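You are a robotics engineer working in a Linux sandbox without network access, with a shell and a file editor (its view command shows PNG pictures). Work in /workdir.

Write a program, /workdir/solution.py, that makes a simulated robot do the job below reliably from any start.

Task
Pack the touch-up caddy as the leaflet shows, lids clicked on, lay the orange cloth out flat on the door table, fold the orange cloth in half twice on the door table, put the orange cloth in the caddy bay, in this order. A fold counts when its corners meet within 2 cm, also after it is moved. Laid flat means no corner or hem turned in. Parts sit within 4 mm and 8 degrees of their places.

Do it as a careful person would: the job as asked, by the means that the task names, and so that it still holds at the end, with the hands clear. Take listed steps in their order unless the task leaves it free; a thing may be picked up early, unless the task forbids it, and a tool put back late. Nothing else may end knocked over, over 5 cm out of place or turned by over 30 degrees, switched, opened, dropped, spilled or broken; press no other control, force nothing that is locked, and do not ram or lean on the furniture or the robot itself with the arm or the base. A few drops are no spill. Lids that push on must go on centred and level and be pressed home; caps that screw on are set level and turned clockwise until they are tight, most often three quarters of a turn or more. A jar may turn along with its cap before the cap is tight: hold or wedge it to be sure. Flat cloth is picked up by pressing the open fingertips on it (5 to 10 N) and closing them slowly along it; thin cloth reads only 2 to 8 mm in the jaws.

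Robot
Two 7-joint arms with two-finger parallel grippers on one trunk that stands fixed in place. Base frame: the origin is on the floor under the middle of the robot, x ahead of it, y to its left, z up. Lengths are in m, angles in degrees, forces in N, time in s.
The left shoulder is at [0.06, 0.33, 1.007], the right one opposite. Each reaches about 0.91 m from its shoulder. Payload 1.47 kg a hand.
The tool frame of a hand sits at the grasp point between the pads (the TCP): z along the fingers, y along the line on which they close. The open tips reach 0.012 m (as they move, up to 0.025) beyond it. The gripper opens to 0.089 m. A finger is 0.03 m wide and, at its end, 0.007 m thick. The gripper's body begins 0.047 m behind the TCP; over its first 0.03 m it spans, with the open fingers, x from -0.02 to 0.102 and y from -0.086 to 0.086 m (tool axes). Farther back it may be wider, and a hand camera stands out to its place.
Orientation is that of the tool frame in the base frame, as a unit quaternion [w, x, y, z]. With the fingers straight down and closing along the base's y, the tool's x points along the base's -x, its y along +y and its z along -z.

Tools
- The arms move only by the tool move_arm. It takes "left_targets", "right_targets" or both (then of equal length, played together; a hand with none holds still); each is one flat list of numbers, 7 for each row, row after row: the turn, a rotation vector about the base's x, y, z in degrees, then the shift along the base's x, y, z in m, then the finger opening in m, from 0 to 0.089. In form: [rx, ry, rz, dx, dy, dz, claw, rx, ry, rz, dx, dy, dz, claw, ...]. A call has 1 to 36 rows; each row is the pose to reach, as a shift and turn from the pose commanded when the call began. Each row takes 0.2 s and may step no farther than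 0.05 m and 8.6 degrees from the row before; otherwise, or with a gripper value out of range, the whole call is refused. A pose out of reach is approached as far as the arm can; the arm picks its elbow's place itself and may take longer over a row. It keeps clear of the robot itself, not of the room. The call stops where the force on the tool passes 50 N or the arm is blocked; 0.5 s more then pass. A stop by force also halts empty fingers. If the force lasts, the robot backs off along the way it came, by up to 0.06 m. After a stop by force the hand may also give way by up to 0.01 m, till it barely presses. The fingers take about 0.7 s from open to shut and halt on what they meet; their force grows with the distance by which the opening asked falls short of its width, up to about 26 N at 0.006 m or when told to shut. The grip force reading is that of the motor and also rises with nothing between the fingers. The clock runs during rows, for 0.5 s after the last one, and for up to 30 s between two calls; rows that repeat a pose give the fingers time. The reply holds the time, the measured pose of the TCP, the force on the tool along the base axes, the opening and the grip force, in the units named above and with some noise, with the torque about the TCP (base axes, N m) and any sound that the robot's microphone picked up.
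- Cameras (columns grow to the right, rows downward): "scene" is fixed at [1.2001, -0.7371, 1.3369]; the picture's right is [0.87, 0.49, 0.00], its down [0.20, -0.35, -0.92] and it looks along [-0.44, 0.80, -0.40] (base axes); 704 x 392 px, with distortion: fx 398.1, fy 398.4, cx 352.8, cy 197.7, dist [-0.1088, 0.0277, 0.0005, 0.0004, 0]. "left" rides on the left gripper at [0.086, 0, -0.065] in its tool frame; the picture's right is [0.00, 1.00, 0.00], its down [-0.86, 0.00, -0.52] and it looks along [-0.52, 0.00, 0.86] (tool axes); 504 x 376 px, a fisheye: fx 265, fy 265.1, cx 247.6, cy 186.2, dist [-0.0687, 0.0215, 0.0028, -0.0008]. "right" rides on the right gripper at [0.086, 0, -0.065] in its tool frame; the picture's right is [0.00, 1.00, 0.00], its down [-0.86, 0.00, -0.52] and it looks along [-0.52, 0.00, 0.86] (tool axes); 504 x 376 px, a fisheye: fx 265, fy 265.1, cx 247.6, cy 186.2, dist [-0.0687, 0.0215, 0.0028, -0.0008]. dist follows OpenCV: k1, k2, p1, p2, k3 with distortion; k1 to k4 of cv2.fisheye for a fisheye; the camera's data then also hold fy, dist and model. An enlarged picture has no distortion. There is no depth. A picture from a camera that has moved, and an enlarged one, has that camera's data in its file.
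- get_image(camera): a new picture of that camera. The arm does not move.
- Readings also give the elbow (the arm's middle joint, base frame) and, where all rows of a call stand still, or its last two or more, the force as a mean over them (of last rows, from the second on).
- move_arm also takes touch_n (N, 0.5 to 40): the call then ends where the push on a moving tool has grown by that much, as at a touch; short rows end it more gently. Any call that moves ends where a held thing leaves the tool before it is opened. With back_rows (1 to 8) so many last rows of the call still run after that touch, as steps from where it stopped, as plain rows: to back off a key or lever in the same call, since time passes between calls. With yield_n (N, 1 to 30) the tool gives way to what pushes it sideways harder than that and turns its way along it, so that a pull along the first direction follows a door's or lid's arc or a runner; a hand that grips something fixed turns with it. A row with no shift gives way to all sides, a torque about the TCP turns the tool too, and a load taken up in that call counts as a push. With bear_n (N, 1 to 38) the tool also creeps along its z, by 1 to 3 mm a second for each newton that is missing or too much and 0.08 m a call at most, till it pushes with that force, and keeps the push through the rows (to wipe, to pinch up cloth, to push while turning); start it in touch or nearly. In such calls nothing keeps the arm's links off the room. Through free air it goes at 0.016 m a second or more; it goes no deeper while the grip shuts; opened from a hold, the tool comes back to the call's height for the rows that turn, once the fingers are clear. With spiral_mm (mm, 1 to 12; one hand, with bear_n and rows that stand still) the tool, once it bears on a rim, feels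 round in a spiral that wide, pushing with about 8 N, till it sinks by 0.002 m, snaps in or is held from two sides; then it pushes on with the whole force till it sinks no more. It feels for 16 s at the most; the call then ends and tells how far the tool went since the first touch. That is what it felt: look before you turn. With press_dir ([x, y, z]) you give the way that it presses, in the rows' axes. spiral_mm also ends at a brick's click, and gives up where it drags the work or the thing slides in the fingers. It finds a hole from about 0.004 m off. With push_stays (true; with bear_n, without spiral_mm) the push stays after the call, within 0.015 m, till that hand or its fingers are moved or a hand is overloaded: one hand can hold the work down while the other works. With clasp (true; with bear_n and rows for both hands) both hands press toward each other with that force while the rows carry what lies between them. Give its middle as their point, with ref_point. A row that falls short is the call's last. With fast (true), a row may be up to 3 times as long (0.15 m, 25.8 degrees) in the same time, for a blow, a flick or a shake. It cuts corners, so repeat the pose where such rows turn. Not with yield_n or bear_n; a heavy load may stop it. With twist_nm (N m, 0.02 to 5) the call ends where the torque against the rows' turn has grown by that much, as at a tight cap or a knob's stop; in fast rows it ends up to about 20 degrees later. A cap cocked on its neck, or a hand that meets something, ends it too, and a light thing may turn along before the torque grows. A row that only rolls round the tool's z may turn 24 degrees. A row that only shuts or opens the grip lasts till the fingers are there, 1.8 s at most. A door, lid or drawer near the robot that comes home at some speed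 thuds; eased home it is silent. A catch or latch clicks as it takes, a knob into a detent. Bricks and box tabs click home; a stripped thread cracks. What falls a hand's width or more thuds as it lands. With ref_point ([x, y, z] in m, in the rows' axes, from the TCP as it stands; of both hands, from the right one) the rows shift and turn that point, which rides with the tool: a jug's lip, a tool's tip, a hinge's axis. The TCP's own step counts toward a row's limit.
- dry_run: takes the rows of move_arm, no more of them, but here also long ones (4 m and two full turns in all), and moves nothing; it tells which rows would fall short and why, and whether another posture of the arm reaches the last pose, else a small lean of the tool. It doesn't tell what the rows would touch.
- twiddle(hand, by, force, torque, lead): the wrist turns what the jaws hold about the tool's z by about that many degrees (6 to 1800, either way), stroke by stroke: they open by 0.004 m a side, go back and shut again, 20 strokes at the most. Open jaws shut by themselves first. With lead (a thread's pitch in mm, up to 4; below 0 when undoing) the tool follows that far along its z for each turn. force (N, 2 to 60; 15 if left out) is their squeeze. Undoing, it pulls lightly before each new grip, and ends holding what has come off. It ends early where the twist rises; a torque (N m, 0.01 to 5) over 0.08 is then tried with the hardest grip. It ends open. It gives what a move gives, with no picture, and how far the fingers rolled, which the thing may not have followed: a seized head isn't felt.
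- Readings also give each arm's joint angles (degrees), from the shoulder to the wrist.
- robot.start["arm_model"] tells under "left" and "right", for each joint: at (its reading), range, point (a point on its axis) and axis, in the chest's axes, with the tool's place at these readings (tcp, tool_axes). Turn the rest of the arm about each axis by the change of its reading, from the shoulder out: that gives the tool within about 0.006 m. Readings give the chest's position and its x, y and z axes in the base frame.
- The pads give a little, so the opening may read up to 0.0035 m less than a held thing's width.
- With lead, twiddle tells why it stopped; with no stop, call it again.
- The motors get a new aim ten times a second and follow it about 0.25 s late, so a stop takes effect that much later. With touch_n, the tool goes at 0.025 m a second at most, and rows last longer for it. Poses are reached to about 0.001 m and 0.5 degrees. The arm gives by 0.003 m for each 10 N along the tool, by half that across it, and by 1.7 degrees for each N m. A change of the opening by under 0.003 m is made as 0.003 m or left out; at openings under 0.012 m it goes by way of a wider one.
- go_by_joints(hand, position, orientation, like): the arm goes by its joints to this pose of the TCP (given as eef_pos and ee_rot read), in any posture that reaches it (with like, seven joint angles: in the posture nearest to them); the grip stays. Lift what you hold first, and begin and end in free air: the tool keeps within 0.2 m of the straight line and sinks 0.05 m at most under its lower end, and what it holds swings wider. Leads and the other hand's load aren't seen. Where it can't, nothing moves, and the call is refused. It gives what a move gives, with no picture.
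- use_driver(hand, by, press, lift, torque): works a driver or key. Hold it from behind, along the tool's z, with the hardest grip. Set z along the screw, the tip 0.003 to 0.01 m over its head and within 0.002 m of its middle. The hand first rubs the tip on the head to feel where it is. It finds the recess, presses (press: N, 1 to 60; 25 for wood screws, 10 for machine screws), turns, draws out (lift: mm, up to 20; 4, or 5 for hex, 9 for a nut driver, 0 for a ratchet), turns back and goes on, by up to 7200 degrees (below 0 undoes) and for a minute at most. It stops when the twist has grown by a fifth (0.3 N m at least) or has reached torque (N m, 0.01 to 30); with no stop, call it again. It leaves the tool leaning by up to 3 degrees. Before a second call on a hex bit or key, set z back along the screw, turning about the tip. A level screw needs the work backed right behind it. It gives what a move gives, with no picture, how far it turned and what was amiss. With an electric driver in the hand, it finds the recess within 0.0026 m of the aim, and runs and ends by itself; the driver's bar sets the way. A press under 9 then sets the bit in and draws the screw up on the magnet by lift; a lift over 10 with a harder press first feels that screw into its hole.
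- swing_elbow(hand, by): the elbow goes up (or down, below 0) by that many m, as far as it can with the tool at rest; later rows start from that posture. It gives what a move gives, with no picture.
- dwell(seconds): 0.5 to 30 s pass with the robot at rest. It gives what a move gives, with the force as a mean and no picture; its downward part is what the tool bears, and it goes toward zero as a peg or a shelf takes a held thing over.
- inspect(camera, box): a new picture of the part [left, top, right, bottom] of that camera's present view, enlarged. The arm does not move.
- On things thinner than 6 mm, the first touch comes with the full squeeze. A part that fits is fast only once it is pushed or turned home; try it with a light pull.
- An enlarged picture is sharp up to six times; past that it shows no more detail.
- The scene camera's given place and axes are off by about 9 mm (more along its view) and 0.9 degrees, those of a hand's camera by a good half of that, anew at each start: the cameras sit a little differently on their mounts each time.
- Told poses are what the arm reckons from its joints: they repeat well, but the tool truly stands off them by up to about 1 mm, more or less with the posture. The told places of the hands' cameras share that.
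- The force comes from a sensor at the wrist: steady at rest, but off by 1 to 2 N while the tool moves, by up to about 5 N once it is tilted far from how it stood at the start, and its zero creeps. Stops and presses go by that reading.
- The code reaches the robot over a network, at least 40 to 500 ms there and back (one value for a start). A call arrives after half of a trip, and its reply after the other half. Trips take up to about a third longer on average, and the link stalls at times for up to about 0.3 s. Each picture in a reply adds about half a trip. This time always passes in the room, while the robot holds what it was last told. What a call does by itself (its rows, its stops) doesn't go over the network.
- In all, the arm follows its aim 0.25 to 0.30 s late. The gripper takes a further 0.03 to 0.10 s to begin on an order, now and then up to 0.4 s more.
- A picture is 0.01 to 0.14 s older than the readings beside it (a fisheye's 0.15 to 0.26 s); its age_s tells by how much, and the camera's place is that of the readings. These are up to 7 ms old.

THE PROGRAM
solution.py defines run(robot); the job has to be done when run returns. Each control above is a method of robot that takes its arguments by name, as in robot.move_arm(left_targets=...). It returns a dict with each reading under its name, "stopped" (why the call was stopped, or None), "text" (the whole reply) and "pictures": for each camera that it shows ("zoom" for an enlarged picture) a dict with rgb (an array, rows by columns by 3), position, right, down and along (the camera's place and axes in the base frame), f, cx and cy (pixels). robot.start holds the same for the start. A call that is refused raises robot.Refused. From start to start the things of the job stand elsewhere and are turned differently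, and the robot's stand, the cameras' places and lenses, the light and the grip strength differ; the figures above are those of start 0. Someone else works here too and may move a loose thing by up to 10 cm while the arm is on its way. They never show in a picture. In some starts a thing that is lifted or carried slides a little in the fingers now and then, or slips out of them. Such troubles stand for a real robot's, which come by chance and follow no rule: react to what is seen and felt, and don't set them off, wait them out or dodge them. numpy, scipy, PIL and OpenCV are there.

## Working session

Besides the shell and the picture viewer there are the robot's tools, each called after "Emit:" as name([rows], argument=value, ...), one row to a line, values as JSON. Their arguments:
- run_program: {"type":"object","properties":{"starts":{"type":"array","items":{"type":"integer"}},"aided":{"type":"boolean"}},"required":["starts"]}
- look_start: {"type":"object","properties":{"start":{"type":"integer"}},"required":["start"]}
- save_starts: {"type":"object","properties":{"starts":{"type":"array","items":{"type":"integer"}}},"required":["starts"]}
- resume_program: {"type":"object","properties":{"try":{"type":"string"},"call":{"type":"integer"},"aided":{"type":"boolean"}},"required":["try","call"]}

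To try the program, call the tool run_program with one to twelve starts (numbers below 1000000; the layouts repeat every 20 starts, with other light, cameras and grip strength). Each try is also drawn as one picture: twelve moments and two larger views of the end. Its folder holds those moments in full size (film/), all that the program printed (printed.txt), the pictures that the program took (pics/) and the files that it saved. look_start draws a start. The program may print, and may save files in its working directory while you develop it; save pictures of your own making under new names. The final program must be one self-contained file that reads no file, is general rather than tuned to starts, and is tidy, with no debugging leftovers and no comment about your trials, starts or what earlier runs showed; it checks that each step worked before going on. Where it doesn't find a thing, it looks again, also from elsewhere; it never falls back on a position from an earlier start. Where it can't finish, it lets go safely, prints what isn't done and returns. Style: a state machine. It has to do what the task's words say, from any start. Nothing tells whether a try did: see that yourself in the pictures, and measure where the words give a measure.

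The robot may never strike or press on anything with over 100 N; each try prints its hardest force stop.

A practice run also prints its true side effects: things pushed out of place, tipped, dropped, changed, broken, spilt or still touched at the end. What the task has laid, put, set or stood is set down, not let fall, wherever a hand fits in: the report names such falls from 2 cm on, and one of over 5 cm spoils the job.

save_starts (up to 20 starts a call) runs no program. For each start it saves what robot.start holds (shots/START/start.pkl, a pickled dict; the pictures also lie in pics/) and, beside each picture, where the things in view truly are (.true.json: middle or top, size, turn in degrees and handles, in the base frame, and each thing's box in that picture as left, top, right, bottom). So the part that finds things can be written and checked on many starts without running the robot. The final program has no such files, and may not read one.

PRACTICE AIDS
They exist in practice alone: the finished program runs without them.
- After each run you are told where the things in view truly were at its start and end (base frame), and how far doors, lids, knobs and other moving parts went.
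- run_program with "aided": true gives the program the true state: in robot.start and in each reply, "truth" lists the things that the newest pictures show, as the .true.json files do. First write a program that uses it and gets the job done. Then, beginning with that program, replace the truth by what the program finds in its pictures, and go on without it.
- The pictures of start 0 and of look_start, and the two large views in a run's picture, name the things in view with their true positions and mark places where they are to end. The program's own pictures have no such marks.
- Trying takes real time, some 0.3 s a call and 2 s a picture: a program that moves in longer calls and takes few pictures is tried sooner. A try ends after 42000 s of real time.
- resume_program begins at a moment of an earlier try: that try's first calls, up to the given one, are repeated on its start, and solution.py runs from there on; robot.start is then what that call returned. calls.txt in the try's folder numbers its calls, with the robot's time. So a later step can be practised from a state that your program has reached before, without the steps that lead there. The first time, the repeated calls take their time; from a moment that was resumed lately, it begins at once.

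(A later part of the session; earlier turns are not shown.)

```bash
cd /workdir; for s in 0 3 11 13; do echo "=== $s"; cat runs/012_start$s/log.txt | cut -c1-230; done
```

```text
=== 0
layout 0
rack [0.655 0.68  0.215] [ 0.002 -0.005 -0.008 -0.001 -0.011 -0.005] 1.0055999999999998
SEE 0 heap t 33.2 area 0.34 (0.27, [[0.725, 0.371, 0.881], [0.796, 0.436, 0.882], [0.734, 0.47, 0.916], [0.613, 0.295, 0.881]])
  pinch [([0.755, 0.461], 0, np.float64(4.0))] F [np.float64(4.9)] [np.float64(4.6)] [array([0.686, 0.124, 3.005])] w [0.0036]
  w 0.002
  gusset 0.0027 [-31.5, -47.7, 71.9, 152.9, -57.1, -1.6, 110.4]
   None [-148.7, -59.6, 159.1, 58.1, -38.6, 11.9, 63.6]
   [33.7, -46.3, -15.1, 130.9, -22.6, 66.5, 24.3]
SEE 1 lay 0 t 80.0 area 0.62 (0.5, [[0.666, 0.199, 0.9], [0.669, -0.074, 0.881], [0.467, 0.06, 0.881], [0.514, 0.27, 0.881]])
  gaps [99.984  4.981 64.146 31.739] [0.214 0.344]
  edge 4.3 [ 0.669 -0.072] 95 [0.67  0.201] 75
  pinch [([0.662, 0.185], 0, 0), ([0.661, -0.056], 0, 0)] F [np.float64(5.3), np.float64(4.3)] [np.float64(5.1), np.float64(4.1)] [array([ 0.717, -0.875,  1.725]), array([0.268, 0.285, 1.825])] w [0.0108, 0.002]
  side -1 taut None True 0.255 0.0108 0.002 [-0.3 -1.1  0.1] [0.3 1.5 0. ]
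  laid None 0.0104 0.002 [-0.2  0.1  0.4] [0.5 0.1 0.1]
SEE 2 lay 1 t 112.7 area 1.18 (0.93, [[0.75, 0.246, 0.887], [0.752, -0.034, 0.881], [0.442, -0.053, 0.881], [0.458, 0.261, 0.881]])
  gaps [ 2.686 19.349 15.347 15.365] [0.317 0.314]
  pinch [([0.601, 0.247], 90, 0), ([0.601, -0.041], 90, 0)] F [np.float64(4.9), np.float64(5.8)] [np.float64(3.6), np.float64(4.8)] [array([0.605, 0.148, 2.277]), array([0.859, 1.188, 2.377])] w [0.002, 0.002]
=== 3
layout 3
rack [ 0.653  0.68  -0.069] [-0.003  0.002 -0.001  0.003 -0.005  0.004] 1.0055999999999998
SEE 0 heap t 27.2 area 0.39 (0.32, [[0.759, 0.375, 0.881], [0.823, 0.455, 0.882], [0.754, 0.511, 0.887], [0.638, 0.309, 0.881]])
  pinch [([0.658, 0.468], 0, 0)] F [np.float64(3.9)] [np.float64(3.5)] [array([0.378, 0.367, 1.625])] w [0.0031]
  w 0.0017
  gusset 0.0027 [-24.8, -49.1, 70.1, 156.6, -50.7, 0.5, 106.2]
   None [-148.7, -59.7, 158.6, 58.3, -37.6, 11.6, 62.9]
   [33.5, -46.3, -15.1, 130.8, -22.6, 66.6, 24.2]
SEE 1 lay 0 t 69.6 area 0.42 (0.34, [[0.574, 0.258, 0.893], [0.616, 0.224, 0.888], [0.502, 0.044, 0.882], [0.477, 0.053, 0.882]])
  gaps [69.891 25.881 80.2    4.096] [0.159 0.327]
  ends [0.577 0.262] [ 0.554 -0.086] 0.348
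  pinch [([0.576, 0.244], -4, 0), ([0.556, -0.068], -4, 0)] F [np.float64(4.6), np.float64(4.5)] [np.float64(5.5), np.float64(4.3)] [array([ 0.644, -0.662,  1.625]), array([ 1.138, -0.048,  2.025])] w [0.0065, 0.002]
  side 1 taut None True 0.324 0.0017 0.0024 [-0.1 -1.4  0.4] [0.2 1.2 0.3]
  laid None 0.0017 0.0024 [-0.1 -0.7  1.2] [0.2 0.8 1. ]
SEE 2 lay 1 t 94.1 area 0.50 (0.41, [[0.443, 0.263, 0.891], [0.537, 0.238, 0.881], [0.38, 0.034, 0.881], [0.568, -0.001, 0.881]])
  gaps [53.883 66.859 38.122  3.266] [0.186 0.328]
  edge 4.9 [0.447 0.27 ] 51 [0.381 0.035] 93
  pinch [([0.445, 0.248], -15, 0), ([0.396, 0.057], -15, 0)] F [np.float64(3.5), np.float64(5.3)] [np.float64(2.9), np.float64(4.8)] [array([-0.103, -0.49 ,  0.325]), array([0.074, 0.49 , 2.025])] w [0.002, 0.0]
SEE 3 lay 2 t 111.9 area 0.50 (0.41, [[0.443, 0.252, 0.895], [0.536, 0.238, 0.881], [0.379, 0.038, 0.881], [0.568, -0.001, 0.881]])
  gaps [57.422 70.931 30.955  4.772] [0.187 0.325]
  ends [0.449 0.264] [ 0.456 -0.072] 0.336
  pinch [([0.45, 0.246], 1, 0), ([0.456, -0.054], 1, 0)] F [np.float64(3.7), np.float64(6.4)] [np.float64(3.7), np.float64(5.5)] [array([ 0.624, -0.756,  1.625]), array([0.912, 1.549, 2.425])] w [0.002, 0.0082]
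  side 1 taut None True 0.321 0.002 0.0085 [-0.2 -1.9  0.2] [ 0.1  1.8 -0.1]
  laid None 0.002 0.0082 [-0.2 -1.6  0.9] [0.2 1.2 0.4]
SEE 4 lay 3 t 132.4 area 0.50 (0.41, [[0.449, 0.276, 0.881], [0.521, 0.233, 0.882], [0.382, 0.033, 0.881], [0.589, 0.014, 0.881]])
  gaps [48.072 80.602 57.358  2.806] [0.197 0.335]
  ends [0.465 0.277] [ 0.458 -0.07 ] 0.347
  pinch [([0.464, 0.259], -1, 0), ([0.458, -0.052], -1, 0)] F [np.float64(6.0), np.float64(6.3)] [np.float64(4.6), np.float64(6.1)] [array([ 1.035, -0.071,  1.825]), array([0.818, 0.967, 2.225])] w [0.002, 0.0065]
  side 1 taut None True 0.311 0.002 0.0024 [ 0.2 -2.7  0.4] [-0.2  2.4 -0.4]
  laid None 0.002 0.0024 [ 0.4 -2.4  0.4] [-0.8  1.2  3.6]
SEE 5 lay 4 t 158.1 area 0.39 (0.33, [[0.434, 0.275, 0.882], [0.476, 0.217, 0.888], [0.42, 0.048, 0.881], [0.572, 0.028, 0.881]])
  gaps [23.14  74.906 94.543  0.781] [0.152 0.335]
=== 11
layout 11
rack [ 0.655  0.578 -0.052] [-0.001 -0.003  0.001  0.013  0.001 -0.004] 1.0055999999999998
SEE 0 heap t 29.2 area 0.38 (0.31, [[0.722, 0.27, 0.881], [0.77, 0.352, 0.881], [0.7, 0.385, 0.92], [0.613, 0.186, 0.88]])
  pinch [([0.757, 0.343], 0, np.float64(2.0))] F [np.float64(6.2)] [np.float64(4.9)] [array([0.246, 0.078, 3.15 ])] w [0.0044]
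  w 0.0019
  gusset 0.003 [-40.0, -49.4, 67.5, 154.4, -70.2, -5.6, 119.9]
   None [-157.4, -52.4, 162.7, 68.6, -57.1, 4.4, 74.9]
   [33.4, -50.9, -25.2, 129.9, -27.0, 68.7, 14.9]
SEE 1 lay 0 t 75.2 area 0.39 (0.32, [[0.592, -0.006, 0.889], [0.61, -0.14, 0.881], [0.527, 0.066, 0.884], [0.462, 0.07, 0.89]])
  gaps [23.775 13.15  39.905 32.042] [0.261 0.147]
  ends [0.449 0.071] [ 0.58  -0.166] 0.27
  pinch [([0.458, 0.055], 29, 0), ([0.571, -0.15], 29, 0)] F [np.float64(4.8), np.float64(8.2)] [np.float64(2.8), np.float64(8.7)] [array([ 0.181, -0.473,  2.125]), array([0.707, 1.117, 3.425])] w [0.0033, 0.0085]
  side 1 taut None True 0.244 0.0019 0.003 [-1.  -2.9 -0.4] [ 0.2  2.1 -0.5]
  laid None 0.0019 0.003 [-0.3 -1.2 -0.3] [1.2 0.8 2.4]
SEE 2 lay 1 t 104.0 area 0.47 (0.38, [[0.551, 0.014, 0.882], [0.495, -0.138, 0.881], [0.623, 0.048, 0.881], [0.462, 0.157, 0.889]])
  gaps [120.484  23.954  19.047  20.449] [0.24  0.244]
  edge 3.7 [ 0.491 -0.138] 93 [0.618 0.046] 91
  pinch [([0.596, 0.029], -34, 0), ([0.499, -0.112], -34, 0)] F [np.float64(4.6), np.float64(5.3)] [np.float64(4.1), np.float64(4.0)] [array([ 0.685, -0.337,  2.025]), array([1.083, 1.005, 2.325])] w [0.0015, 0.0019]
  side -1 taut None True 0.186 0.0015 0.0019 [-0.6 -2.9 -0.2] [-0.1  2.2 -0.7]
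  laid None 0.0015 0.0019 [-0.6 -1.2 -0.3] [-0.1  1.  -0.6]
SEE 3 lay 2 t 131.1 area 1.07 (0.85, [[0.477, -0.093, 0.881], [0.744, -0.129, 0.881], [0.72, 0.116, 0.881], [0.485, 0.171, 0.881]])
  gaps [24.561 17.037 45.989 18.738] [0.304 0.301]
  ends [0.473 0.164] [ 0.74  -0.129] 0.396
  pinch [([0.485, 0.151], 42, 0), ([0.727, -0.115], 42, np.float64(4.0))] F [np.float64(5.6), np.float64(4.7)] [np.float64(3.9), np.float64(3.5)] [array([ 1.412, -0.235,  1.225]), array([ 0.228, -0.075,  1.905])] w [0.0015, 0.0019
  side 1 taut None True 0.39 0.0015 0.0019 [-0.8 -3.1 -0.2] [ 0.   2.6 -0.8]
  laid None 0.0015 0.0019 [-0.5 -2.6  0.1] [ 0.   2.2 -0.4]
SEE 4 lay 3 t 157.1 area 0.75 (0.61, [[0.567, -0.001, 0.881], [0.452, -0.209, 0.881], [0.648, 0.007, 0.893], [0.439, 0.208, 0.881]])
  gaps [190.115  22.16   27.704  11.026] [0.302 0.324]
  ends [0.44  0.206] [ 0.463 -0.205] 0.411
  pinch [([0.441, 0.188], 3, 0), ([0.462, -0.187], 3, 0)] F [np.float64(5.0), np.float64(5.9)] [np.float64(3.2), np.float64(4.5)] [array([ 0.408, -0.788,  1.625]), array([0.348, 0.222, 2.125])] w [0.0019, 0.0033]
  side 1 taut None True 0.379 0.0019 0.0022 [-0.6 -3.7 -0.4] [ 0.1  2.7 -0.7]
  laid None 0.0019 0.0022 [-0.5 -2.8 -0.3] [-0.2  2.4 -0.4]
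SEE 5 lay 4 t 185.6 area 0.70 (0.57, [[0.573, 0.017, 0.881], [0.44, -0.19, 0.881], [0.641, 0.013, 0.893], [0.451, 0.21, 0.881]])
  gaps [ 13.959 126.747 135.553  16.24 ] [0.234 0.399]
=== 13
layout 13
rack [0.654 0.682 0.046] [-0.002 -0.001 -0.003  0.012  0.016 -0.01 ] 1.0055999999999998
SEE 0 heap t 34.1 area 0.34 (0.28, [[0.716, 0.343, 0.881], [0.762, 0.437, 0.905], [0.717, 0.443, 0.922], [0.633, 0.257, 0.881]])
  pinch [([0.635, 0.272], 0, 0)] F [np.float64(4.1)] [np.float64(4.0)] [array([0.552, 0.517, 1.825])] w [0.0019]
  w 0.0019
  gusset 0.0027 [-30.8, -48.9, 71.9, 153.9, -53.9, -2.9, 107.6]
   None [-148.8, -60.3, 158.9, 57.3, -38.5, 11.9, 63.8]
   [33.7, -46.1, -14.8, 130.7, -22.7, 66.6, 24.5]
SEE 1 lay 0 t 73.9 area 0.72 (0.57, [[0.53, 0.173, 0.881], [0.684, 0.296, 0.881], [0.45, 0.183, 0.881], [0.592, -0.08, 0.881]])
  gaps [ 17.07   21.745 157.66   13.237] [0.298 0.289]
  ends [0.683 0.294] [ 0.593 -0.078] 0.383
  pinch [([0.679, 0.276], -14, 0), ([0.597, -0.06], -14, 0)] F [np.float64(3.9), np.float64(3.7)] [np.float64(3.1), np.float64(3.4)] [array([ 1.104, -0.387,  1.825]), array([0.84 , 0.35 , 1.425])] w [0.0019, 0.0019]
  side -1 taut None True 0.394 0.0019 0.0019 [ 0.2 -2.4 -0.5] [-0.1  2.2 -0.1]
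  laid None 0.0019 0.0019 [ 0.3 -2.   0.5] [0.2 2.4 0.6]
SEE 2 lay 1 t 104.1 area 0.80 (0.64, [[0.639, 0.112, 0.881], [0.75, 0.308, 0.881], [0.534, 0.11, 0.881], [0.743, -0.112, 0.881]])
  gaps [ 21.507  26.536 181.203  12.61 ] [0.332 0.3  ]
  ends [0.751 0.307] [ 0.74  -0.101] 0.408
  pinch [([0.75, 0.289], -2, np.float64(2.0)), ([0.74, -0.083], -2, np.float64(8.0))] F [np.float64(3.7), np.float64(3.1)] [np.float64(3.1), np.float64(2.7)] [array([0.543, 0.138, 1.85 ]), array([-0.082,  0.415,  1.403])] w [0.002
  side -1 taut None True 0.38 0.0024 0.0019 [ 0.6 -2.4 -0.4] [-0.1  2.5 -0.2]
  laid None 0.0024 0.0019 [ 0.1 -1.7  0.1] [-0.2  1.5  0.8]
SEE 3 lay 2 t 130.4 area 0.75 (0.6, [[0.626, 0.118, 0.881], [0.745, 0.311, 0.881], [0.539, 0.107, 0.882], [0.755, -0.097, 0.881]])
  gaps [135.728   8.604  15.528 134.154] [0.247 0.393]
  ends [0.743 0.308] [ 0.735 -0.085] 0.393
  pinch [([0.743, 0.29], -1, 0), ([0.735, -0.067], -1, np.float64(8.0))] F [np.float64(4.3), np.float64(2.6)] [np.float64(3.5), np.float64(2.2)] [array([0.552, 0.024, 1.925]), array([0.452, 0.509, 1.303])] w [0.0024, 0.0019]
  side -1 taut None True 0.378 0.0024 0.0019 [ 0.2 -2.4 -0.4] [0.1 2.2 0.3]
  laid None 0.0024 0.0019 [ 0.1 -1.9  0. ] [ 0.3  1.8 -0.5]
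SEE 4 lay 3 t 156.7 area 0.73 (0.57, [[0.626, 0.131, 0.881], [0.748, 0.305, 0.881], [0.552, 0.096, 0.882], [0.778, -0.086, 0.881]])
  gaps [134.498 134.443   7.816  15.954] [0.393 0.247]
  ends [0.74  0.308] [ 0.779 -0.083] 0.393
  pinch [([0.742, 0.29], 6, 0), ([0.778, -0.065], 6, np.float64(18.0))] F [np.float64(3.0), np.float64(3.0)] [np.float64(3.0), np.float64(2.9)] [array([ 0.522, -0.087,  1.925]), array([0.261, 0.294, 1.638])] w [0.0024, 0.0032]
  side -1 taut None True 0.371 0.0024 0.0019 [ 0.5 -2.6 -0.8] [-0.3  2.3 -0.3]
  laid None 0.0024 0.0019 [ 0.2 -1.6  0. ] [0.  1.8 1.3]
SEE 5 lay 4 t 187.2 area 0.72 (0.57, [[0.612, 0.118, 0.881], [0.759, 0.307, 0.881], [0.544, 0.114, 0.882], [0.745, -0.092, 0.881]])
  gaps [139.34   10.012  15.038 131.768] [0.243 0.395]
```

```bash
cd /workdir; cat dev/sheet.py; for s in 16 17 18 8; do echo "=== $s"; grep -E "SEE|edge|ends|side" runs/012_start$s/log.txt | cut -c1-200; done; python3 dev/sheet.py 6 330 runs/012_start{3,11,13,16}/see0[0-5].png
```

```text
import sys,glob
from PIL import Image, ImageDraw
def sheet(fs,out='/workdir/tmp/z.png',cols=3,w=504,h=None):
    ims=[Image.open(f).convert('RGB') for f in fs]
    ims=[im.resize((w,int(im.height*w/im.width)),Image.LANCZOS) if im.width!=w else im for im in ims]
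    rows=[ims[i:i+cols] for i in range(0,len(ims),cols)]
    H=sum(max(i.height for i in r) for r in rows)
    W=Image.new('RGB',(w*min(cols,len(ims)),H)); y=0;k=0
    for r in rows:
        for j,im in enumerate(r):
            W.paste(im,(j*w,y)); ImageDraw.Draw(W).text((j*w+3,y+2),fs[k].split('/')[-1][:-4],fill=(255,255,0)); k+=1
        y+=max(i.height for i in r)
    W.save(out)
if __name__=='__main__':
    cols=int(sys.argv[1]); w=int(sys.argv[2]); sheet(sys.argv[3:],cols=cols,w=w)
=== 16
SEE 0 heap t 34.2 area 0.25 (0.21, [[0.634, 0.331, 0.881], [0.678, 0.399, 0.894], [0.617, 0.445, 0.909], [0.571, 0.348, 0.934]])
SEE 1 lay 0 t 73.1 area 0.49 (0.4, [[0.495, 0.268, 0.881], [0.566, 0.241, 0.886], [0.601, 0.063, 0.906], [0.561, 0.115, 0.897]])
  ends [0.495 0.265] [ 0.576 -0.062] 0.336
  side 1 taut None True 0.316 0.0019 0.0015 [ 0.1 -1.8  0. ] [-0.3  2.  -0.2]
SEE 2 lay 1 t 101.0 area 0.87 (0.69, [[0.445, 0.287, 0.881], [0.706, 0.154, 0.881], [0.571, -0.01, 0.881], [0.45, 0.122, 0.885]])
  ends [0.439 0.284] [ 0.585 -0.067] 0.379
  side 1 taut None True 0.357 0.0019 0.0019 [-0.2 -2.   0. ] [-0.1  2.3  0.1]
SEE 3 lay 2 t 129.2 area 0.56 (0.47, [[0.453, 0.314, 0.881], [0.609, 0.084, 0.881], [0.467, -0.038, 0.907], [0.634, 0.123, 0.881]])
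  ends [0.446 0.312] [ 0.439 -0.076] 0.387
  side 1 taut None True 0.39 0.0019 0.0081 [ 0.3 -1.6 -0.3] [-0.4  1.9  0.1]
SEE 4 lay 3 t 159.0 area 0.54 (0.44, [[0.454, 0.321, 0.889], [0.612, 0.091, 0.884], [0.472, -0.045, 0.906], [0.653, 0.117, 0.884]])
  edge 3.9 [ 0.465 -0.076] 102 [0.651 0.115] 108
SEE 5 lay 4 t 179.7 area 0.55 (0.45, [[0.458, 0.319, 0.89], [0.618, 0.095, 0.882], [0.436, -0.055, 0.913], [0.652, 0.117, 0.889]])
=== 17
SEE 0 heap t 27.8 area 0.36 (0.29, [[0.737, 0.349, 0.881], [0.799, 0.414, 0.886], [0.731, 0.457, 0.881], [0.667, 0.252, 0.881]])
SEE 1 lay 0 t 65.5 area 0.67 (0.55, [[0.555, 0.099, 0.881], [0.633, 0.307, 0.881], [0.484, 0.188, 0.882], [0.592, -0.068, 0.881]])
  ends [0.636 0.302] [ 0.57 -0.08] 0.387
  side 1 taut None True 0.373 0.0025 0.0021 [-0.1 -1.8  0.2] [ 0.2  1.4 -0.3]
SEE 2 lay 1 t 96.2 area 0.73 (0.59, [[0.662, 0.11, 0.89], [0.44, 0.304, 0.881], [0.582, 0.096, 0.881], [0.473, -0.084, 0.881]])
  ends [0.451 0.305] [ 0.477 -0.09 ] 0.396
  side 1 taut None True 0.365 0.0021 0.0021 [-0.2 -2.5  0. ] [0.5 1.7 0.1]
SEE 3 lay 2 t 116.2 area 0.64 (0.52, [[0.644, 0.099, 0.891], [0.441, 0.29, 0.881], [0.6, 0.111, 0.881], [0.443, -0.085, 0.881]])
  ends [0.433 0.297] [ 0.447 -0.093] 0.39
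  side 1 taut None True 0.377 0.0021 0.0021 [-0.2 -2.1 -0.1] [0.2 1.4 0. ]
SEE 4 lay 3 t 136.9 area 0.60 (0.49, [[0.655, 0.079, 0.888], [0.456, 0.296, 0.884], [0.629, 0.09, 0.881], [0.444, -0.086, 0.881]])
  edge 4.9 [0.655 0.078] 104 [0.452 0.306] 88
  side -1 taut None True 0.239 0.0108 0.0021 [-0.2 -2.8 -0.3] [ 0.3  2.2 -0.2]
SEE 5 lay 4 t 170.7 area 1.21 (0.96, [[0.759, -0.046, 0.884], [0.744, 0.234, 0.881], [0.459, 0.252, 0.881], [0.474, -0.034, 0.881]])
=== 18
SEE 0 heap t 29.5 area 0.32 (0.28, [[0.645, 0.331, 0.881], [0.704, 0.403, 0.881], [0.65, 0.435, 0.913], [0.544, 0.243, 0.884]])
SEE 1 lay 0 t 68.8 area 0.57 (0.46, [[0.555, 0.206, 0.881], [0.594, -0.029, 0.881], [0.515, 0.164, 0.901], [0.691, 0.266, 0.883]])
  ends [0.732 0.248] [ 0.576 -0.053] 0.34
  side -1 taut None True 0.315 0.0028 0.0028 [-0.5 -2.8 -0.1] [0.  2.7 0.7]
SEE 2 lay 1 t 102.2 area 0.67 (0.52, [[0.523, 0.107, 0.883], [0.756, -0.032, 0.881], [0.594, 0.101, 0.882], [0.721, 0.307, 0.887]])
  ends [0.725 0.307] [ 0.766 -0.059] 0.368
  side -1 taut None True 0.337 0.0024 0.0024 [ 0.5 -3.3  0.4] [0.  2.2 0.8]
SEE 3 lay 2 t 131.4 area 0.73 (0.57, [[0.53, 0.113, 0.882], [0.739, -0.056, 0.881], [0.612, 0.111, 0.881], [0.76, 0.298, 0.881]])
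  ends [0.771 0.294] [ 0.716 -0.079] 0.377
  side -1 taut None True 0.341 0.002 0.0024 [-0.2 -3.2 -0.3] [0.  3.1 0.9]
SEE 4 lay 3 t 160.4 area 0.71 (0.56, [[0.539, 0.088, 0.883], [0.772, -0.057, 0.881], [0.618, 0.11, 0.882], [0.737, 0.3, 0.881]])
  ends [0.746 0.298] [ 0.747 -0.08 ] 0.378
  side -1 taut None True 0.337 0.002 0.002 [ 0.3 -3.1  0. ] [-0.1  2.8  0.9]
SEE 5 lay 4 t 188.7 area 0.80 (0.62, [[0.544, 0.084, 0.885], [0.767, -0.049, 0.881], [0.679, 0.154, 0.881], [0.733, 0.302, 0.882]])
=== 8
SEE 0 heap t 29.1 area 0.31 (0.24, [[0.662, 0.318, 0.881], [0.718, 0.388, 0.882], [0.66, 0.405, 0.929], [0.576, 0.234, 0.9]])
SEE 1 lay 0 t 70.2 area 0.23 (0.24, [[0.72, 0.328, 0.881], [0.712, 0.434, 0.881], [0.666, 0.41, 0.914], [0.779, 0.27, 0.881]])
  ends [0.629 0.385] [0.775 0.271] 0.186
```

View /workdir/tmp/z.png

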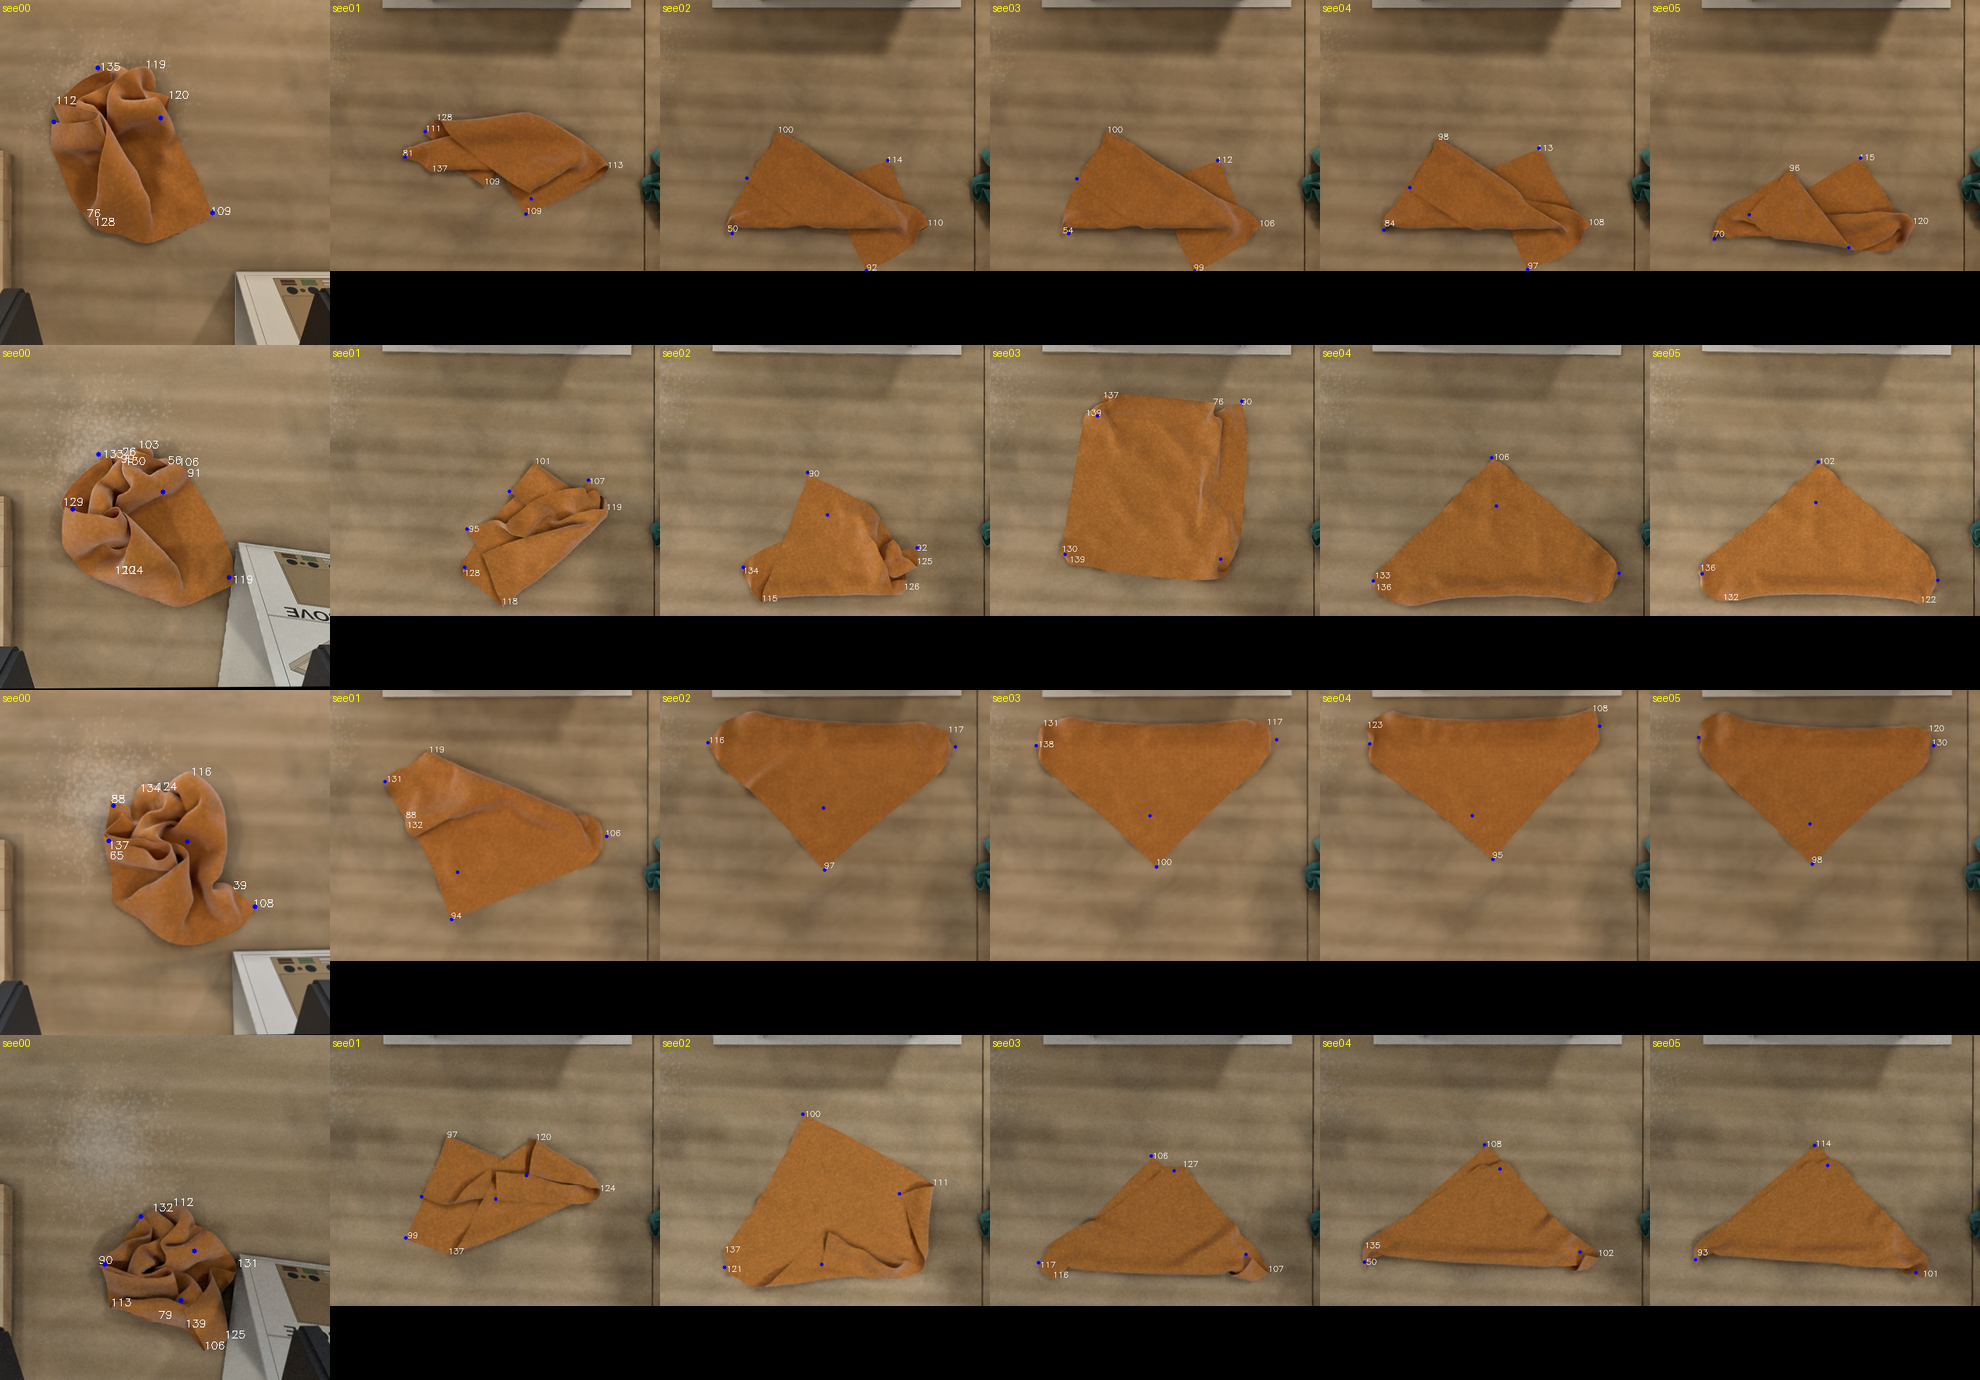

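```bash
cd /workdir; python3 dev/sheet.py 3 560 runs/012_start0/see0[12].png runs/012_start17/see0[45].png runs/012_start11/see0[23].png
```

```text
(no output)
```

View /workdir/tmp/z.png

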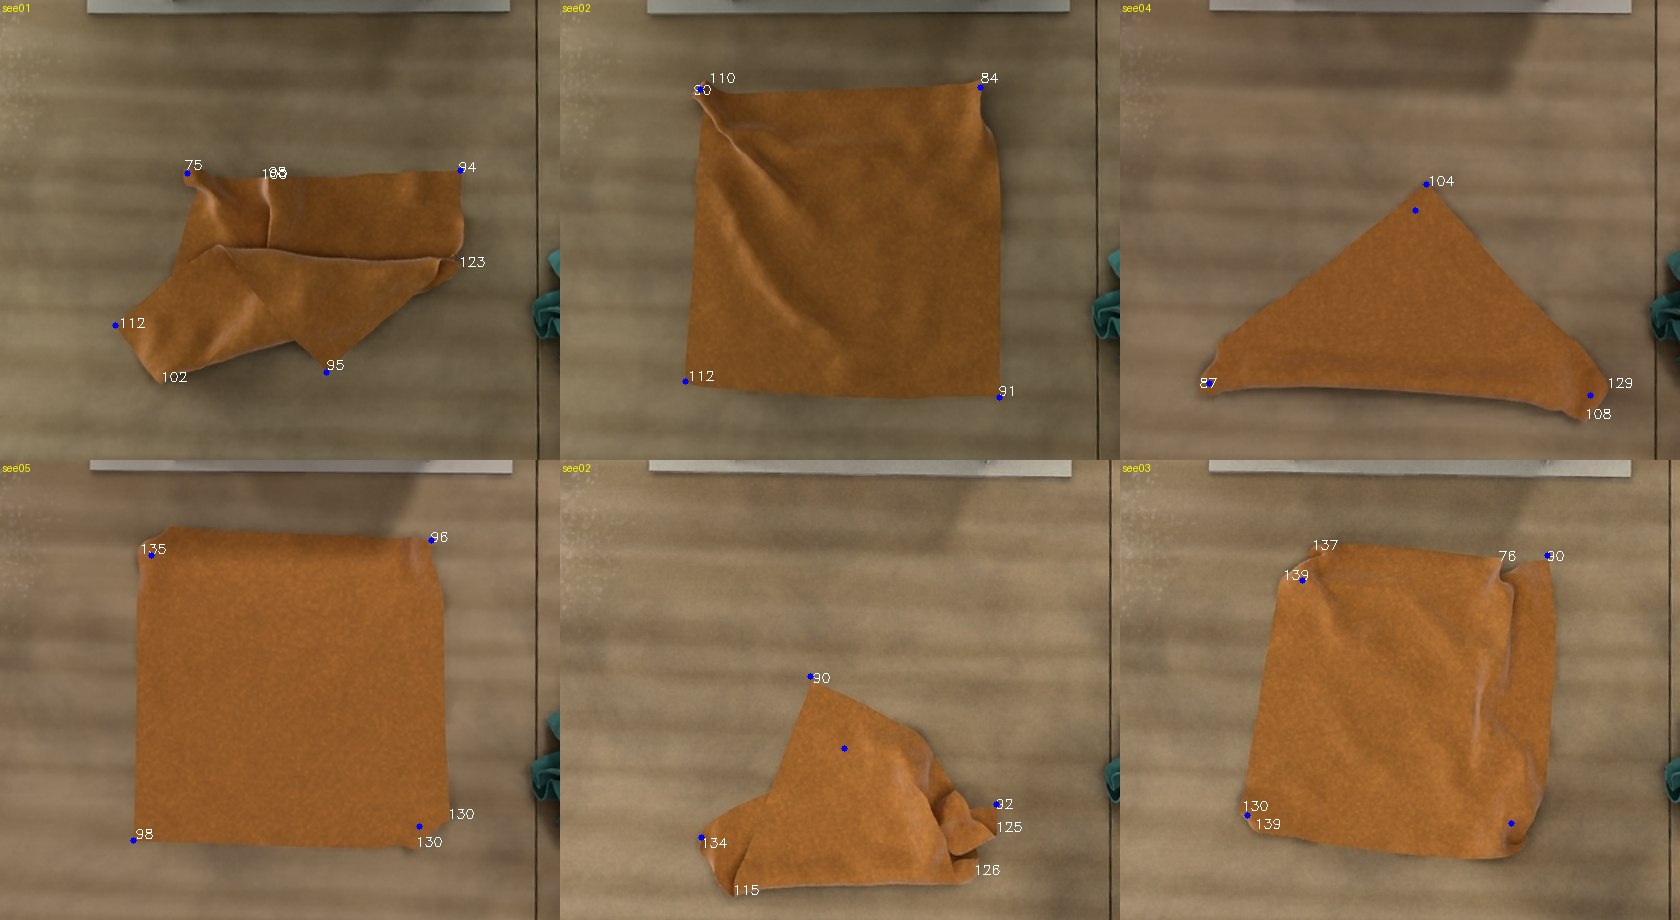

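```bash
cd /workdir
for s in 5 10; do echo "=== $s"; grep -v "^loose" runs/012_start$s/log.txt | sed 's/\["stopped in row \([0-9]\).*/STOP\1/' | awk '/== jar/{p=1} p' | head -62 | cut -c1-170; done; ls -la --time-style=full-iso runs/012_start{0,17,2}/ | grep -E "log.txt|see0[0-9]|calls" | cut -c30-
```

```text
=== 5
== jar white 147.4
   at [ 0.47   0.747 -8.784] room 0.0061 0 0 0.0 15.0 ([0.47, 0.748, 0.906], 90.0, 0)
   held False 0.0347 [-1.115  0.927 -0.136] [ 0.4 -0.2  0. ]
   peck [0. 0.] [ 1.027 -1.053 13.007] [-0.853  1.425 -0.197] [ -0.353   0.125 -18.897] 0.0347 []
   rack [ 0.429 -0.305  0.002] 0.99
   seated [-0.751  0.033] -0.14998498470674804
== jar sage 169.1
   at [0.471 0.611 0.02 ] room 0.0065 0 3 0.0 15.0 ([0.47, 0.612, 0.906], 90.0, 0)
   held False 0.0347 [-0.224  0.461  0.164] [ 0.  -0.3 -0.3]
   peck [0. 0.] [ 0.633 -0.667 12.21 ] [-0.846  0.529  0.606] [  0.542   0.021 -19.093] 0.0347 []
   rack [0.084 0.021 0.096] 0.98
   seated [ 0.581 -1.547] -0.19401056413957463
== jar walnut 191.4
   at [ 0.47   0.679 -0.011] room 0.0077 0 12 0.0 0.0 ([0.47, 0.68, 0.906], 90.0, 0)
   held False 0.0347 [-0.181  0.64   0.174] [ 0.  -0.6  0. ]
   peck [0. 0.] [-0.006  0.221 11.01 ] [0.094 0.221 1.81 ] [  0.401   0.138 -18.982] 0.0347 []
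   rack [-0.102 -0.115 -0.01 ] 0.95
   seated [-0.067 -1.884] -0.1778696384081968
== lid black 212.2
   at [ 0.529  0.679 -0.003] room 0.0064 0 0 0.0 30.0 ([0.53, 0.68, 0.891], 90.0, 0)
   held False 0.0367 [ 0.437 -0.379  0.475] [ 0.2 -0.4  0.1]
   peck [0. 0.] [ 0.878 -1.419 12.801] [-1.225  1.867  1.002] [-0.425 -0.233 -5.498] 0.0367 STOP3
   press -15.497191811436938 [-1.  -1.5 15.7] [-2.48, -1.21, 11.72] ['heard: snap']
   thumb [ 0.103  0.428 -1.7  ] [-2.5 -1.3  8.3] []
   rack [-0.971  0.888 -0.345] 0.88
   rack [ 0.892 -1.169  0.36 ] 0.74
   rack [0.211 0.455 0.022] 0.96
== lid black 245.7
   at [ 0.53   0.747 -0.   ] room 0.0069 0 0 0.0 60.0 ([0.53, 0.748, 0.891], 90.0, 0)
   held False 0.0367 [0.274 0.029 0.275] [ 0.4 -0.6 -0.1]
   peck [0. 0.] [ 0.801 -0.113 11.401] [ 0.662  0.356 11.202] [ 0.687 -0.11  11.501] 0.0367 STOP3
   peck [0.  0.8] [-0.209 -0.21  13.501] [ 1.191 -0.21  12.701] [ 0.493 -0.496 12.501] 0.0367 STOP3
   peck [-0.  -0.8] [-0.089  1.185 14.802] [ 0.208  0.771 14.702] [ 0.36   0.678 14.402] 0.0364 STOP2
   peck [0.8 0. ] [-0.637 -0.126 16.302] [-0.488  0.068 14.602] [-0.337 -0.026 14.602] 0.0364 STOP3
   peck [-0.8  0. ] [ 0.363  0.781 16.502] [ 0.712  0.574 14.502] [ 1.212  0.474 14.502] 0.0364 STOP3
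   peck [0.99 0.99] [-0.423 -0.716 16.402] [-0.574 -1.123 12.902] [ 0.226 -0.623 13.002] 0.0364 STOP2
   peck [-0.99 -0.99] [ 1.149  1.872 15.002] [ 1.397  0.965 12.802] [ 1.249  1.072 12.802] 0.0364 STOP3
   peck [-0.99  0.99] [ 0.357 -0.108 15.002] [ 1.357 -1.208 12.802] [ 1.457 -1.108 12.802] 0.0364 STOP3
   peck [ 0.99 -0.99] [-1.631  1.663 14.602] [-0.431  1.163 12.802] [-0.331  1.163 12.802] 0.0364 STOP3
   PUT BACK 0.0364
   rack [-0.107 -0.329 -0.046] 0.72
   rack [ 0.074  0.544 -0.002] 0.97
== lid black 306.6
   at [ 0.53   0.747 -0.   ] room 0.0072 0 0 0.0 60.0 ([0.531, 0.748, 0.891], 98.0, 0)
   held False 0.0364 [-0.23   0.243  0.175] [ 0.1 -0.5  0.1]
   peck [0. 0.] [ 0.569 -0.903 12.801] [ 0.978 -1.04  12.801] [ 0.578 -0.74  12.801] 0.0367 STOP3
   peck [0.  0.8] [ 0.68  -1.64  14.301] [ 0.38  -1.94  11.101] [ 0.38  -1.84  11.101] 0.0367 STOP2
   peck [-0.  -0.8] [ 0.175  1.46  13.001] [-0.325 -0.04  10.801] [ 0.275  0.66  10.801] 0.0367 STOP2
   peck [0.8 0. ] [-0.422 -0.343 13.101] [-0.222 -1.043 10.601] [-0.022 -0.943 10.501] 0.0367 STOP3
   peck [-0.8  0. ] [ 0.678 -0.138 12.801] [ 1.378 -0.538 10.701] [ 1.178 -0.638 10.701] 0.0367 STOP3
   peck [0.99 0.99] [-1.609 -1.034 12.801] [ 0.391 -1.034 10.901] [-0.009 -1.134 10.701] 0.0367 STOP3
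   peck [-0.99 -0.99] [ 1.064  1.453 13.101] [ 1.264  0.053 10.601] [ 1.064  0.153 10.601] 0.0367 STOP3
   peck [-0.99  0.99] [ 1.22  -1.334 12.201] [ 1.171 -1.427 10.501] [ 1.271 -1.227 10.501] 0.0367 STOP2
   peck [ 0.99 -0.99] [-0.916  0.546 12.501] [-0.716  0.346 10.601] [-0.316  0.146 10.501] 0.0367 STOP3
   PUT BACK 0.0367
   rack [-0.117 -0.331 -0.003] 0.72
   rack [0.193 0.27  0.018] 0.96
== lid black 367.1
   at [ 0.532  0.747 -0.   ] room 0.0069 0 0 0.0 60.0 ([0.532, 0.747, 0.891], 100.0, 0)
   held False 0.0367 [-0.045  0.494  0.475] [ 0.1 -0.7 -0.3]
   peck [0. 0.] [ 1.447 -0.115 12.999] [ 1.298  0.192 12.799] [ 0.299  1.392 12.499] 0.0367 STOP3
   peck [0.  0.8] [ 0.46  -1.153 14.598] [ 0.602 -0.308 14.699] [ 0.608 -0.46  14.699] 0.0367 STOP3
=== 10
== jar white 137.1
   at [ 0.471  0.749 -0.009] room 0.0083 0 0 0.0 0.0 ([0.47, 0.748, 0.906], 90.0, 0)
   held False 0.0349 [0.195 0.582 0.564] [-0.1  0.3  1.7]
   CARRY stopped in row 10 (left hand): the held thing left the tool; the commanded pose is now the measured one 0.0259
   PUT BACK 0.0259
   rack [ 0.011 -0.198  0.177] 0.86
   rack [ 0.317  0.463 -0.088] 0.98
== jar white 160.4
   at [ 0.586  0.635 11.584] room 0.0148 0 0 0.0 15.0 ([0.581, 0.635, 0.903], 90.0, 90)
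   held False 0.0323 [-0.155  0.017  0.664] [-0.1  0.7  1.6]
   rack [-0.272 -0.585  0.098] 0.9
   rack [ 0.184  0.414 -0.127] 0.97
== jar white 179.4
   at [ 0.585  0.636 18.503] room 0.0143 0 0 0.0 15.0 ([0.581, 0.634, 0.902], 105.0, 90)
   held False 0.0326 [ 0.176 -0.037 -0.236] [-0.2  0.2 -0.5]
   rack [-0.38  -0.167 -0.017] 0.91
   rack [0.338 0.1   0.082] 0.97
== jar white 198.7
   at [0.584 0.635 3.98 ] room 0.0145 0 0 0.0 15.0 ([0.581, 0.634, 0.902], 105.0, 90)
   held False 0.0317 [0.824 1.021 1.264] [-0.1  0.1 -0.1]
   rack [-0.198 -0.181  0.052] 0.9
   rack [ 0.037  0.358 -0.091] 0.97
== jar white 219.0
   at [0.584 0.636 2.512] room 0.0133 0 0 0.0 15.0 ([0.581, 0.635, 0.902], 105.0, 90)
   held False 0.0323 [0.649 0.061 0.364] [-0.1  0.3  0. ]
   rack [-0.366 -0.362  0.092] 0.86
   rack [ 0.591  0.276 -0.133] 0.97
== jar white 238.6
   at [0.576 0.635 8.11 ] room 0.0113 0 0 0.0 15.0 ([0.581, 0.635, 0.902], 105.0, 90)
   held False 0.0323 [ 0.167 -0.257  0.264] [ 0.1  0.4 -0.4]
   rack [-0.366 -0.043  0.161] 0.87
   rack [ 0.205  0.072 -0.093] 0.98
== jar sage 258.6
   at [0.469 0.612 0.201] room 0.0090 0 3 0.0 0.0 ([0.47, 0.612, 0.906], 90.0, 0)
   held False 0.0349 [-0.029 -0.06  -0.236] [-0.2  0.4 -0.1]
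   peck [0. 0.] [ 0.467 -0.301 11.704] [-0.633  0.399  1.504] [  0.367  -0.001 -18.996] 0.0349 []
   rack [ 0.312 -0.077 -0.039] 0.98
   seated [1.725 1.301] -0.03687921387771098
   rack [-0.087 -0.061  0.104] 0.83
   rack [ 0.126 -0.075 -0.106] 0.98
== jar sage 291.1
   GONE
   rack [-0.122  0.148  0.068] 0.82
   rack [ 0.022  0.036 -0.032] 0.98
== jar sage 302.1
   GONE
   rack [-0.235 -0.239 -0.002] 0.85
   rack [0.211 0.339 0.017] 0.96
== jar sage 312.5
   GONE
   rack [-0.161 -0.252  0.065] 0.82
   rack [ 0.217  0.226 -0.092] 0.98
== jar sage 322.4
   GONE
   rack [-0.161 -0.361  0.089] 0.83
   rack [ 0.125  0.203 -0.062] 0.97
== jar sage 331.9
   GONE
   rack [-0.262 -0.043 -0.037] 0.83
   rack [ 0.167 -0.144  0.003] 0.97
== jar walnut 342.2
   at [ 0.469  0.681 -0.006] room 0.0094 0 12 0.0 0.0 ([0.47, 0.68, 0.906], 90.0, 0)
 761 1970-01-01 00:00:00.000000000 +0000 calls.txt
1492 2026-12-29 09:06:14.314764694 +0000 log.txt
5505 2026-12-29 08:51:48.094803595 +0000 see00.png
2497 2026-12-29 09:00:52.890779128 +0000 see01.png
0289 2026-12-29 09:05:15.742767324 +0000 see02.png
1292 1970-01-01 00:00:00.000000000 +0000 calls.txt
3244 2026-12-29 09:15:35.330739499 +0000 log.txt
5814 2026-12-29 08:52:38.446801333 +0000 see00.png
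8129 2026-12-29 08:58:21.402785932 +0000 see01.png
6156 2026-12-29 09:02:04.810775899 +0000 see02.png
1746 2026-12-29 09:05:06.698767730 +0000 see03.png
9426 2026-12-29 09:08:04.826759731 +0000 see04.png
6880 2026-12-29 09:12:30.226747812 +0000 see05.png
3393 1970-01-01 00:00:00.000000000 +0000 calls.txt
6852 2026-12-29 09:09:40.869713863 +0000 log.txt
```

```bash
cd /workdir; ls runs/012_start5/pics | grep png | tr '\n' ' ' | cut -c1-900; echo; sed -n 125,165p runs/012_start5/calls.txt | cut -c1-110; grep -n "lid black 212" -A8 runs/012_start5/log.txt | grep loose
```

```text
000_left.png 000_right.png 000_scene.png 007_zoom.png 009_zoom.png 012_zoom.png 014_zoom.png 017_zoom.png 019_zoom.png 022_zoom.png 024_zoom.png 035_zoom.png 037_zoom.png 039_zoom.png 051_zoom.png 052_zoom.png 054_zoom.png 062_zoom.png 065_zoom.png 067_zoom.png 070_zoom.png 072_zoom.png 108_zoom.png 109_zoom.png 112_zoom.png 122_zoom.png 123_zoom.png 126_zoom.png 136_zoom.png 137_zoom.png 140_zoom.png 150_zoom.png 151_zoom.png 153_zoom.png 168_zoom.png 169_zoom.png 172_zoom.png 174_zoom.png 176_zoom.png 216_zoom.png 218_zoom.png 220_zoom.png 259_zoom.png 261_zoom.png 264_zoom.png 302_zoom.png 304_zoom.png 306_zoom.png 345_zoom.png 347_zoom.png 349_zoom.png 387_zoom.png 389_zoom.png 391_zoom.png 411_zoom.png 412_zoom.png 414_zoom.png 416_zoom.png 418_zoom.png 421_zoom.png 423_zoom.png 425_zoom.png 427_zoom.png 429_zoom.png 431_zoom.png 433_zoom.png 435_zoom.png 437_zoom.png 439_zoom.png 4

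125 216.2 s move_arm
126 216.6 s inspect
127 219.1 s move_arm
128 220.7 s move_arm
129 222.5 s move_arm
130 225.2 s move_arm
131 226.6 s move_arm
132 228.2 s move_arm
133 229.8 s move_arm
134 231.9 s move_arm
135 233.3 s move_arm
136 236.0 s move_arm
137 237.4 s move_arm
138 238.4 s move_arm
139 238.7 s inspect
140 239.2 s inspect
141 242.2 s move_arm
142 242.5 s inspect
143 245.7 s move_arm
144 246.0 s inspect
145 249.1 s move_arm
146 249.4 s inspect
147 251.9 s move_arm
148 253.5 s move_arm
149 255.3 s move_arm
150 258.2 s move_arm
151 259.6 s move_arm
152 260.9 s move_arm
153 262.0 s move_arm
154 263.3 s move_arm
155 264.7 s move_arm
156 266.6 s move_arm
157 268.0 s move_arm
158 269.3 s move_arm
159 270.3 s move_arm
160 271.6 s move_arm
161 273.0 s move_arm
162 274.0 s move_arm
163 275.3 s move_arm
164 276.7 s move_arm
165 277.7 s move_arm
67-loose [('lid', 'black', [0.53, 0.746, 0.0]), ('lid', 'black', [0.53, 0.612, 0.0]), ('lid', 'black', [0.402, 0.989, 0.0]), ('marker', 'walnut', [0.5, 0.648, 0.0])]
```

```bash
cd /workdir; python3 dev/sheet.py 4 480 runs/012_start5/pics/{108,109,136,137,150,151,168,169}_zoom.png
```

```text
(no output)
```

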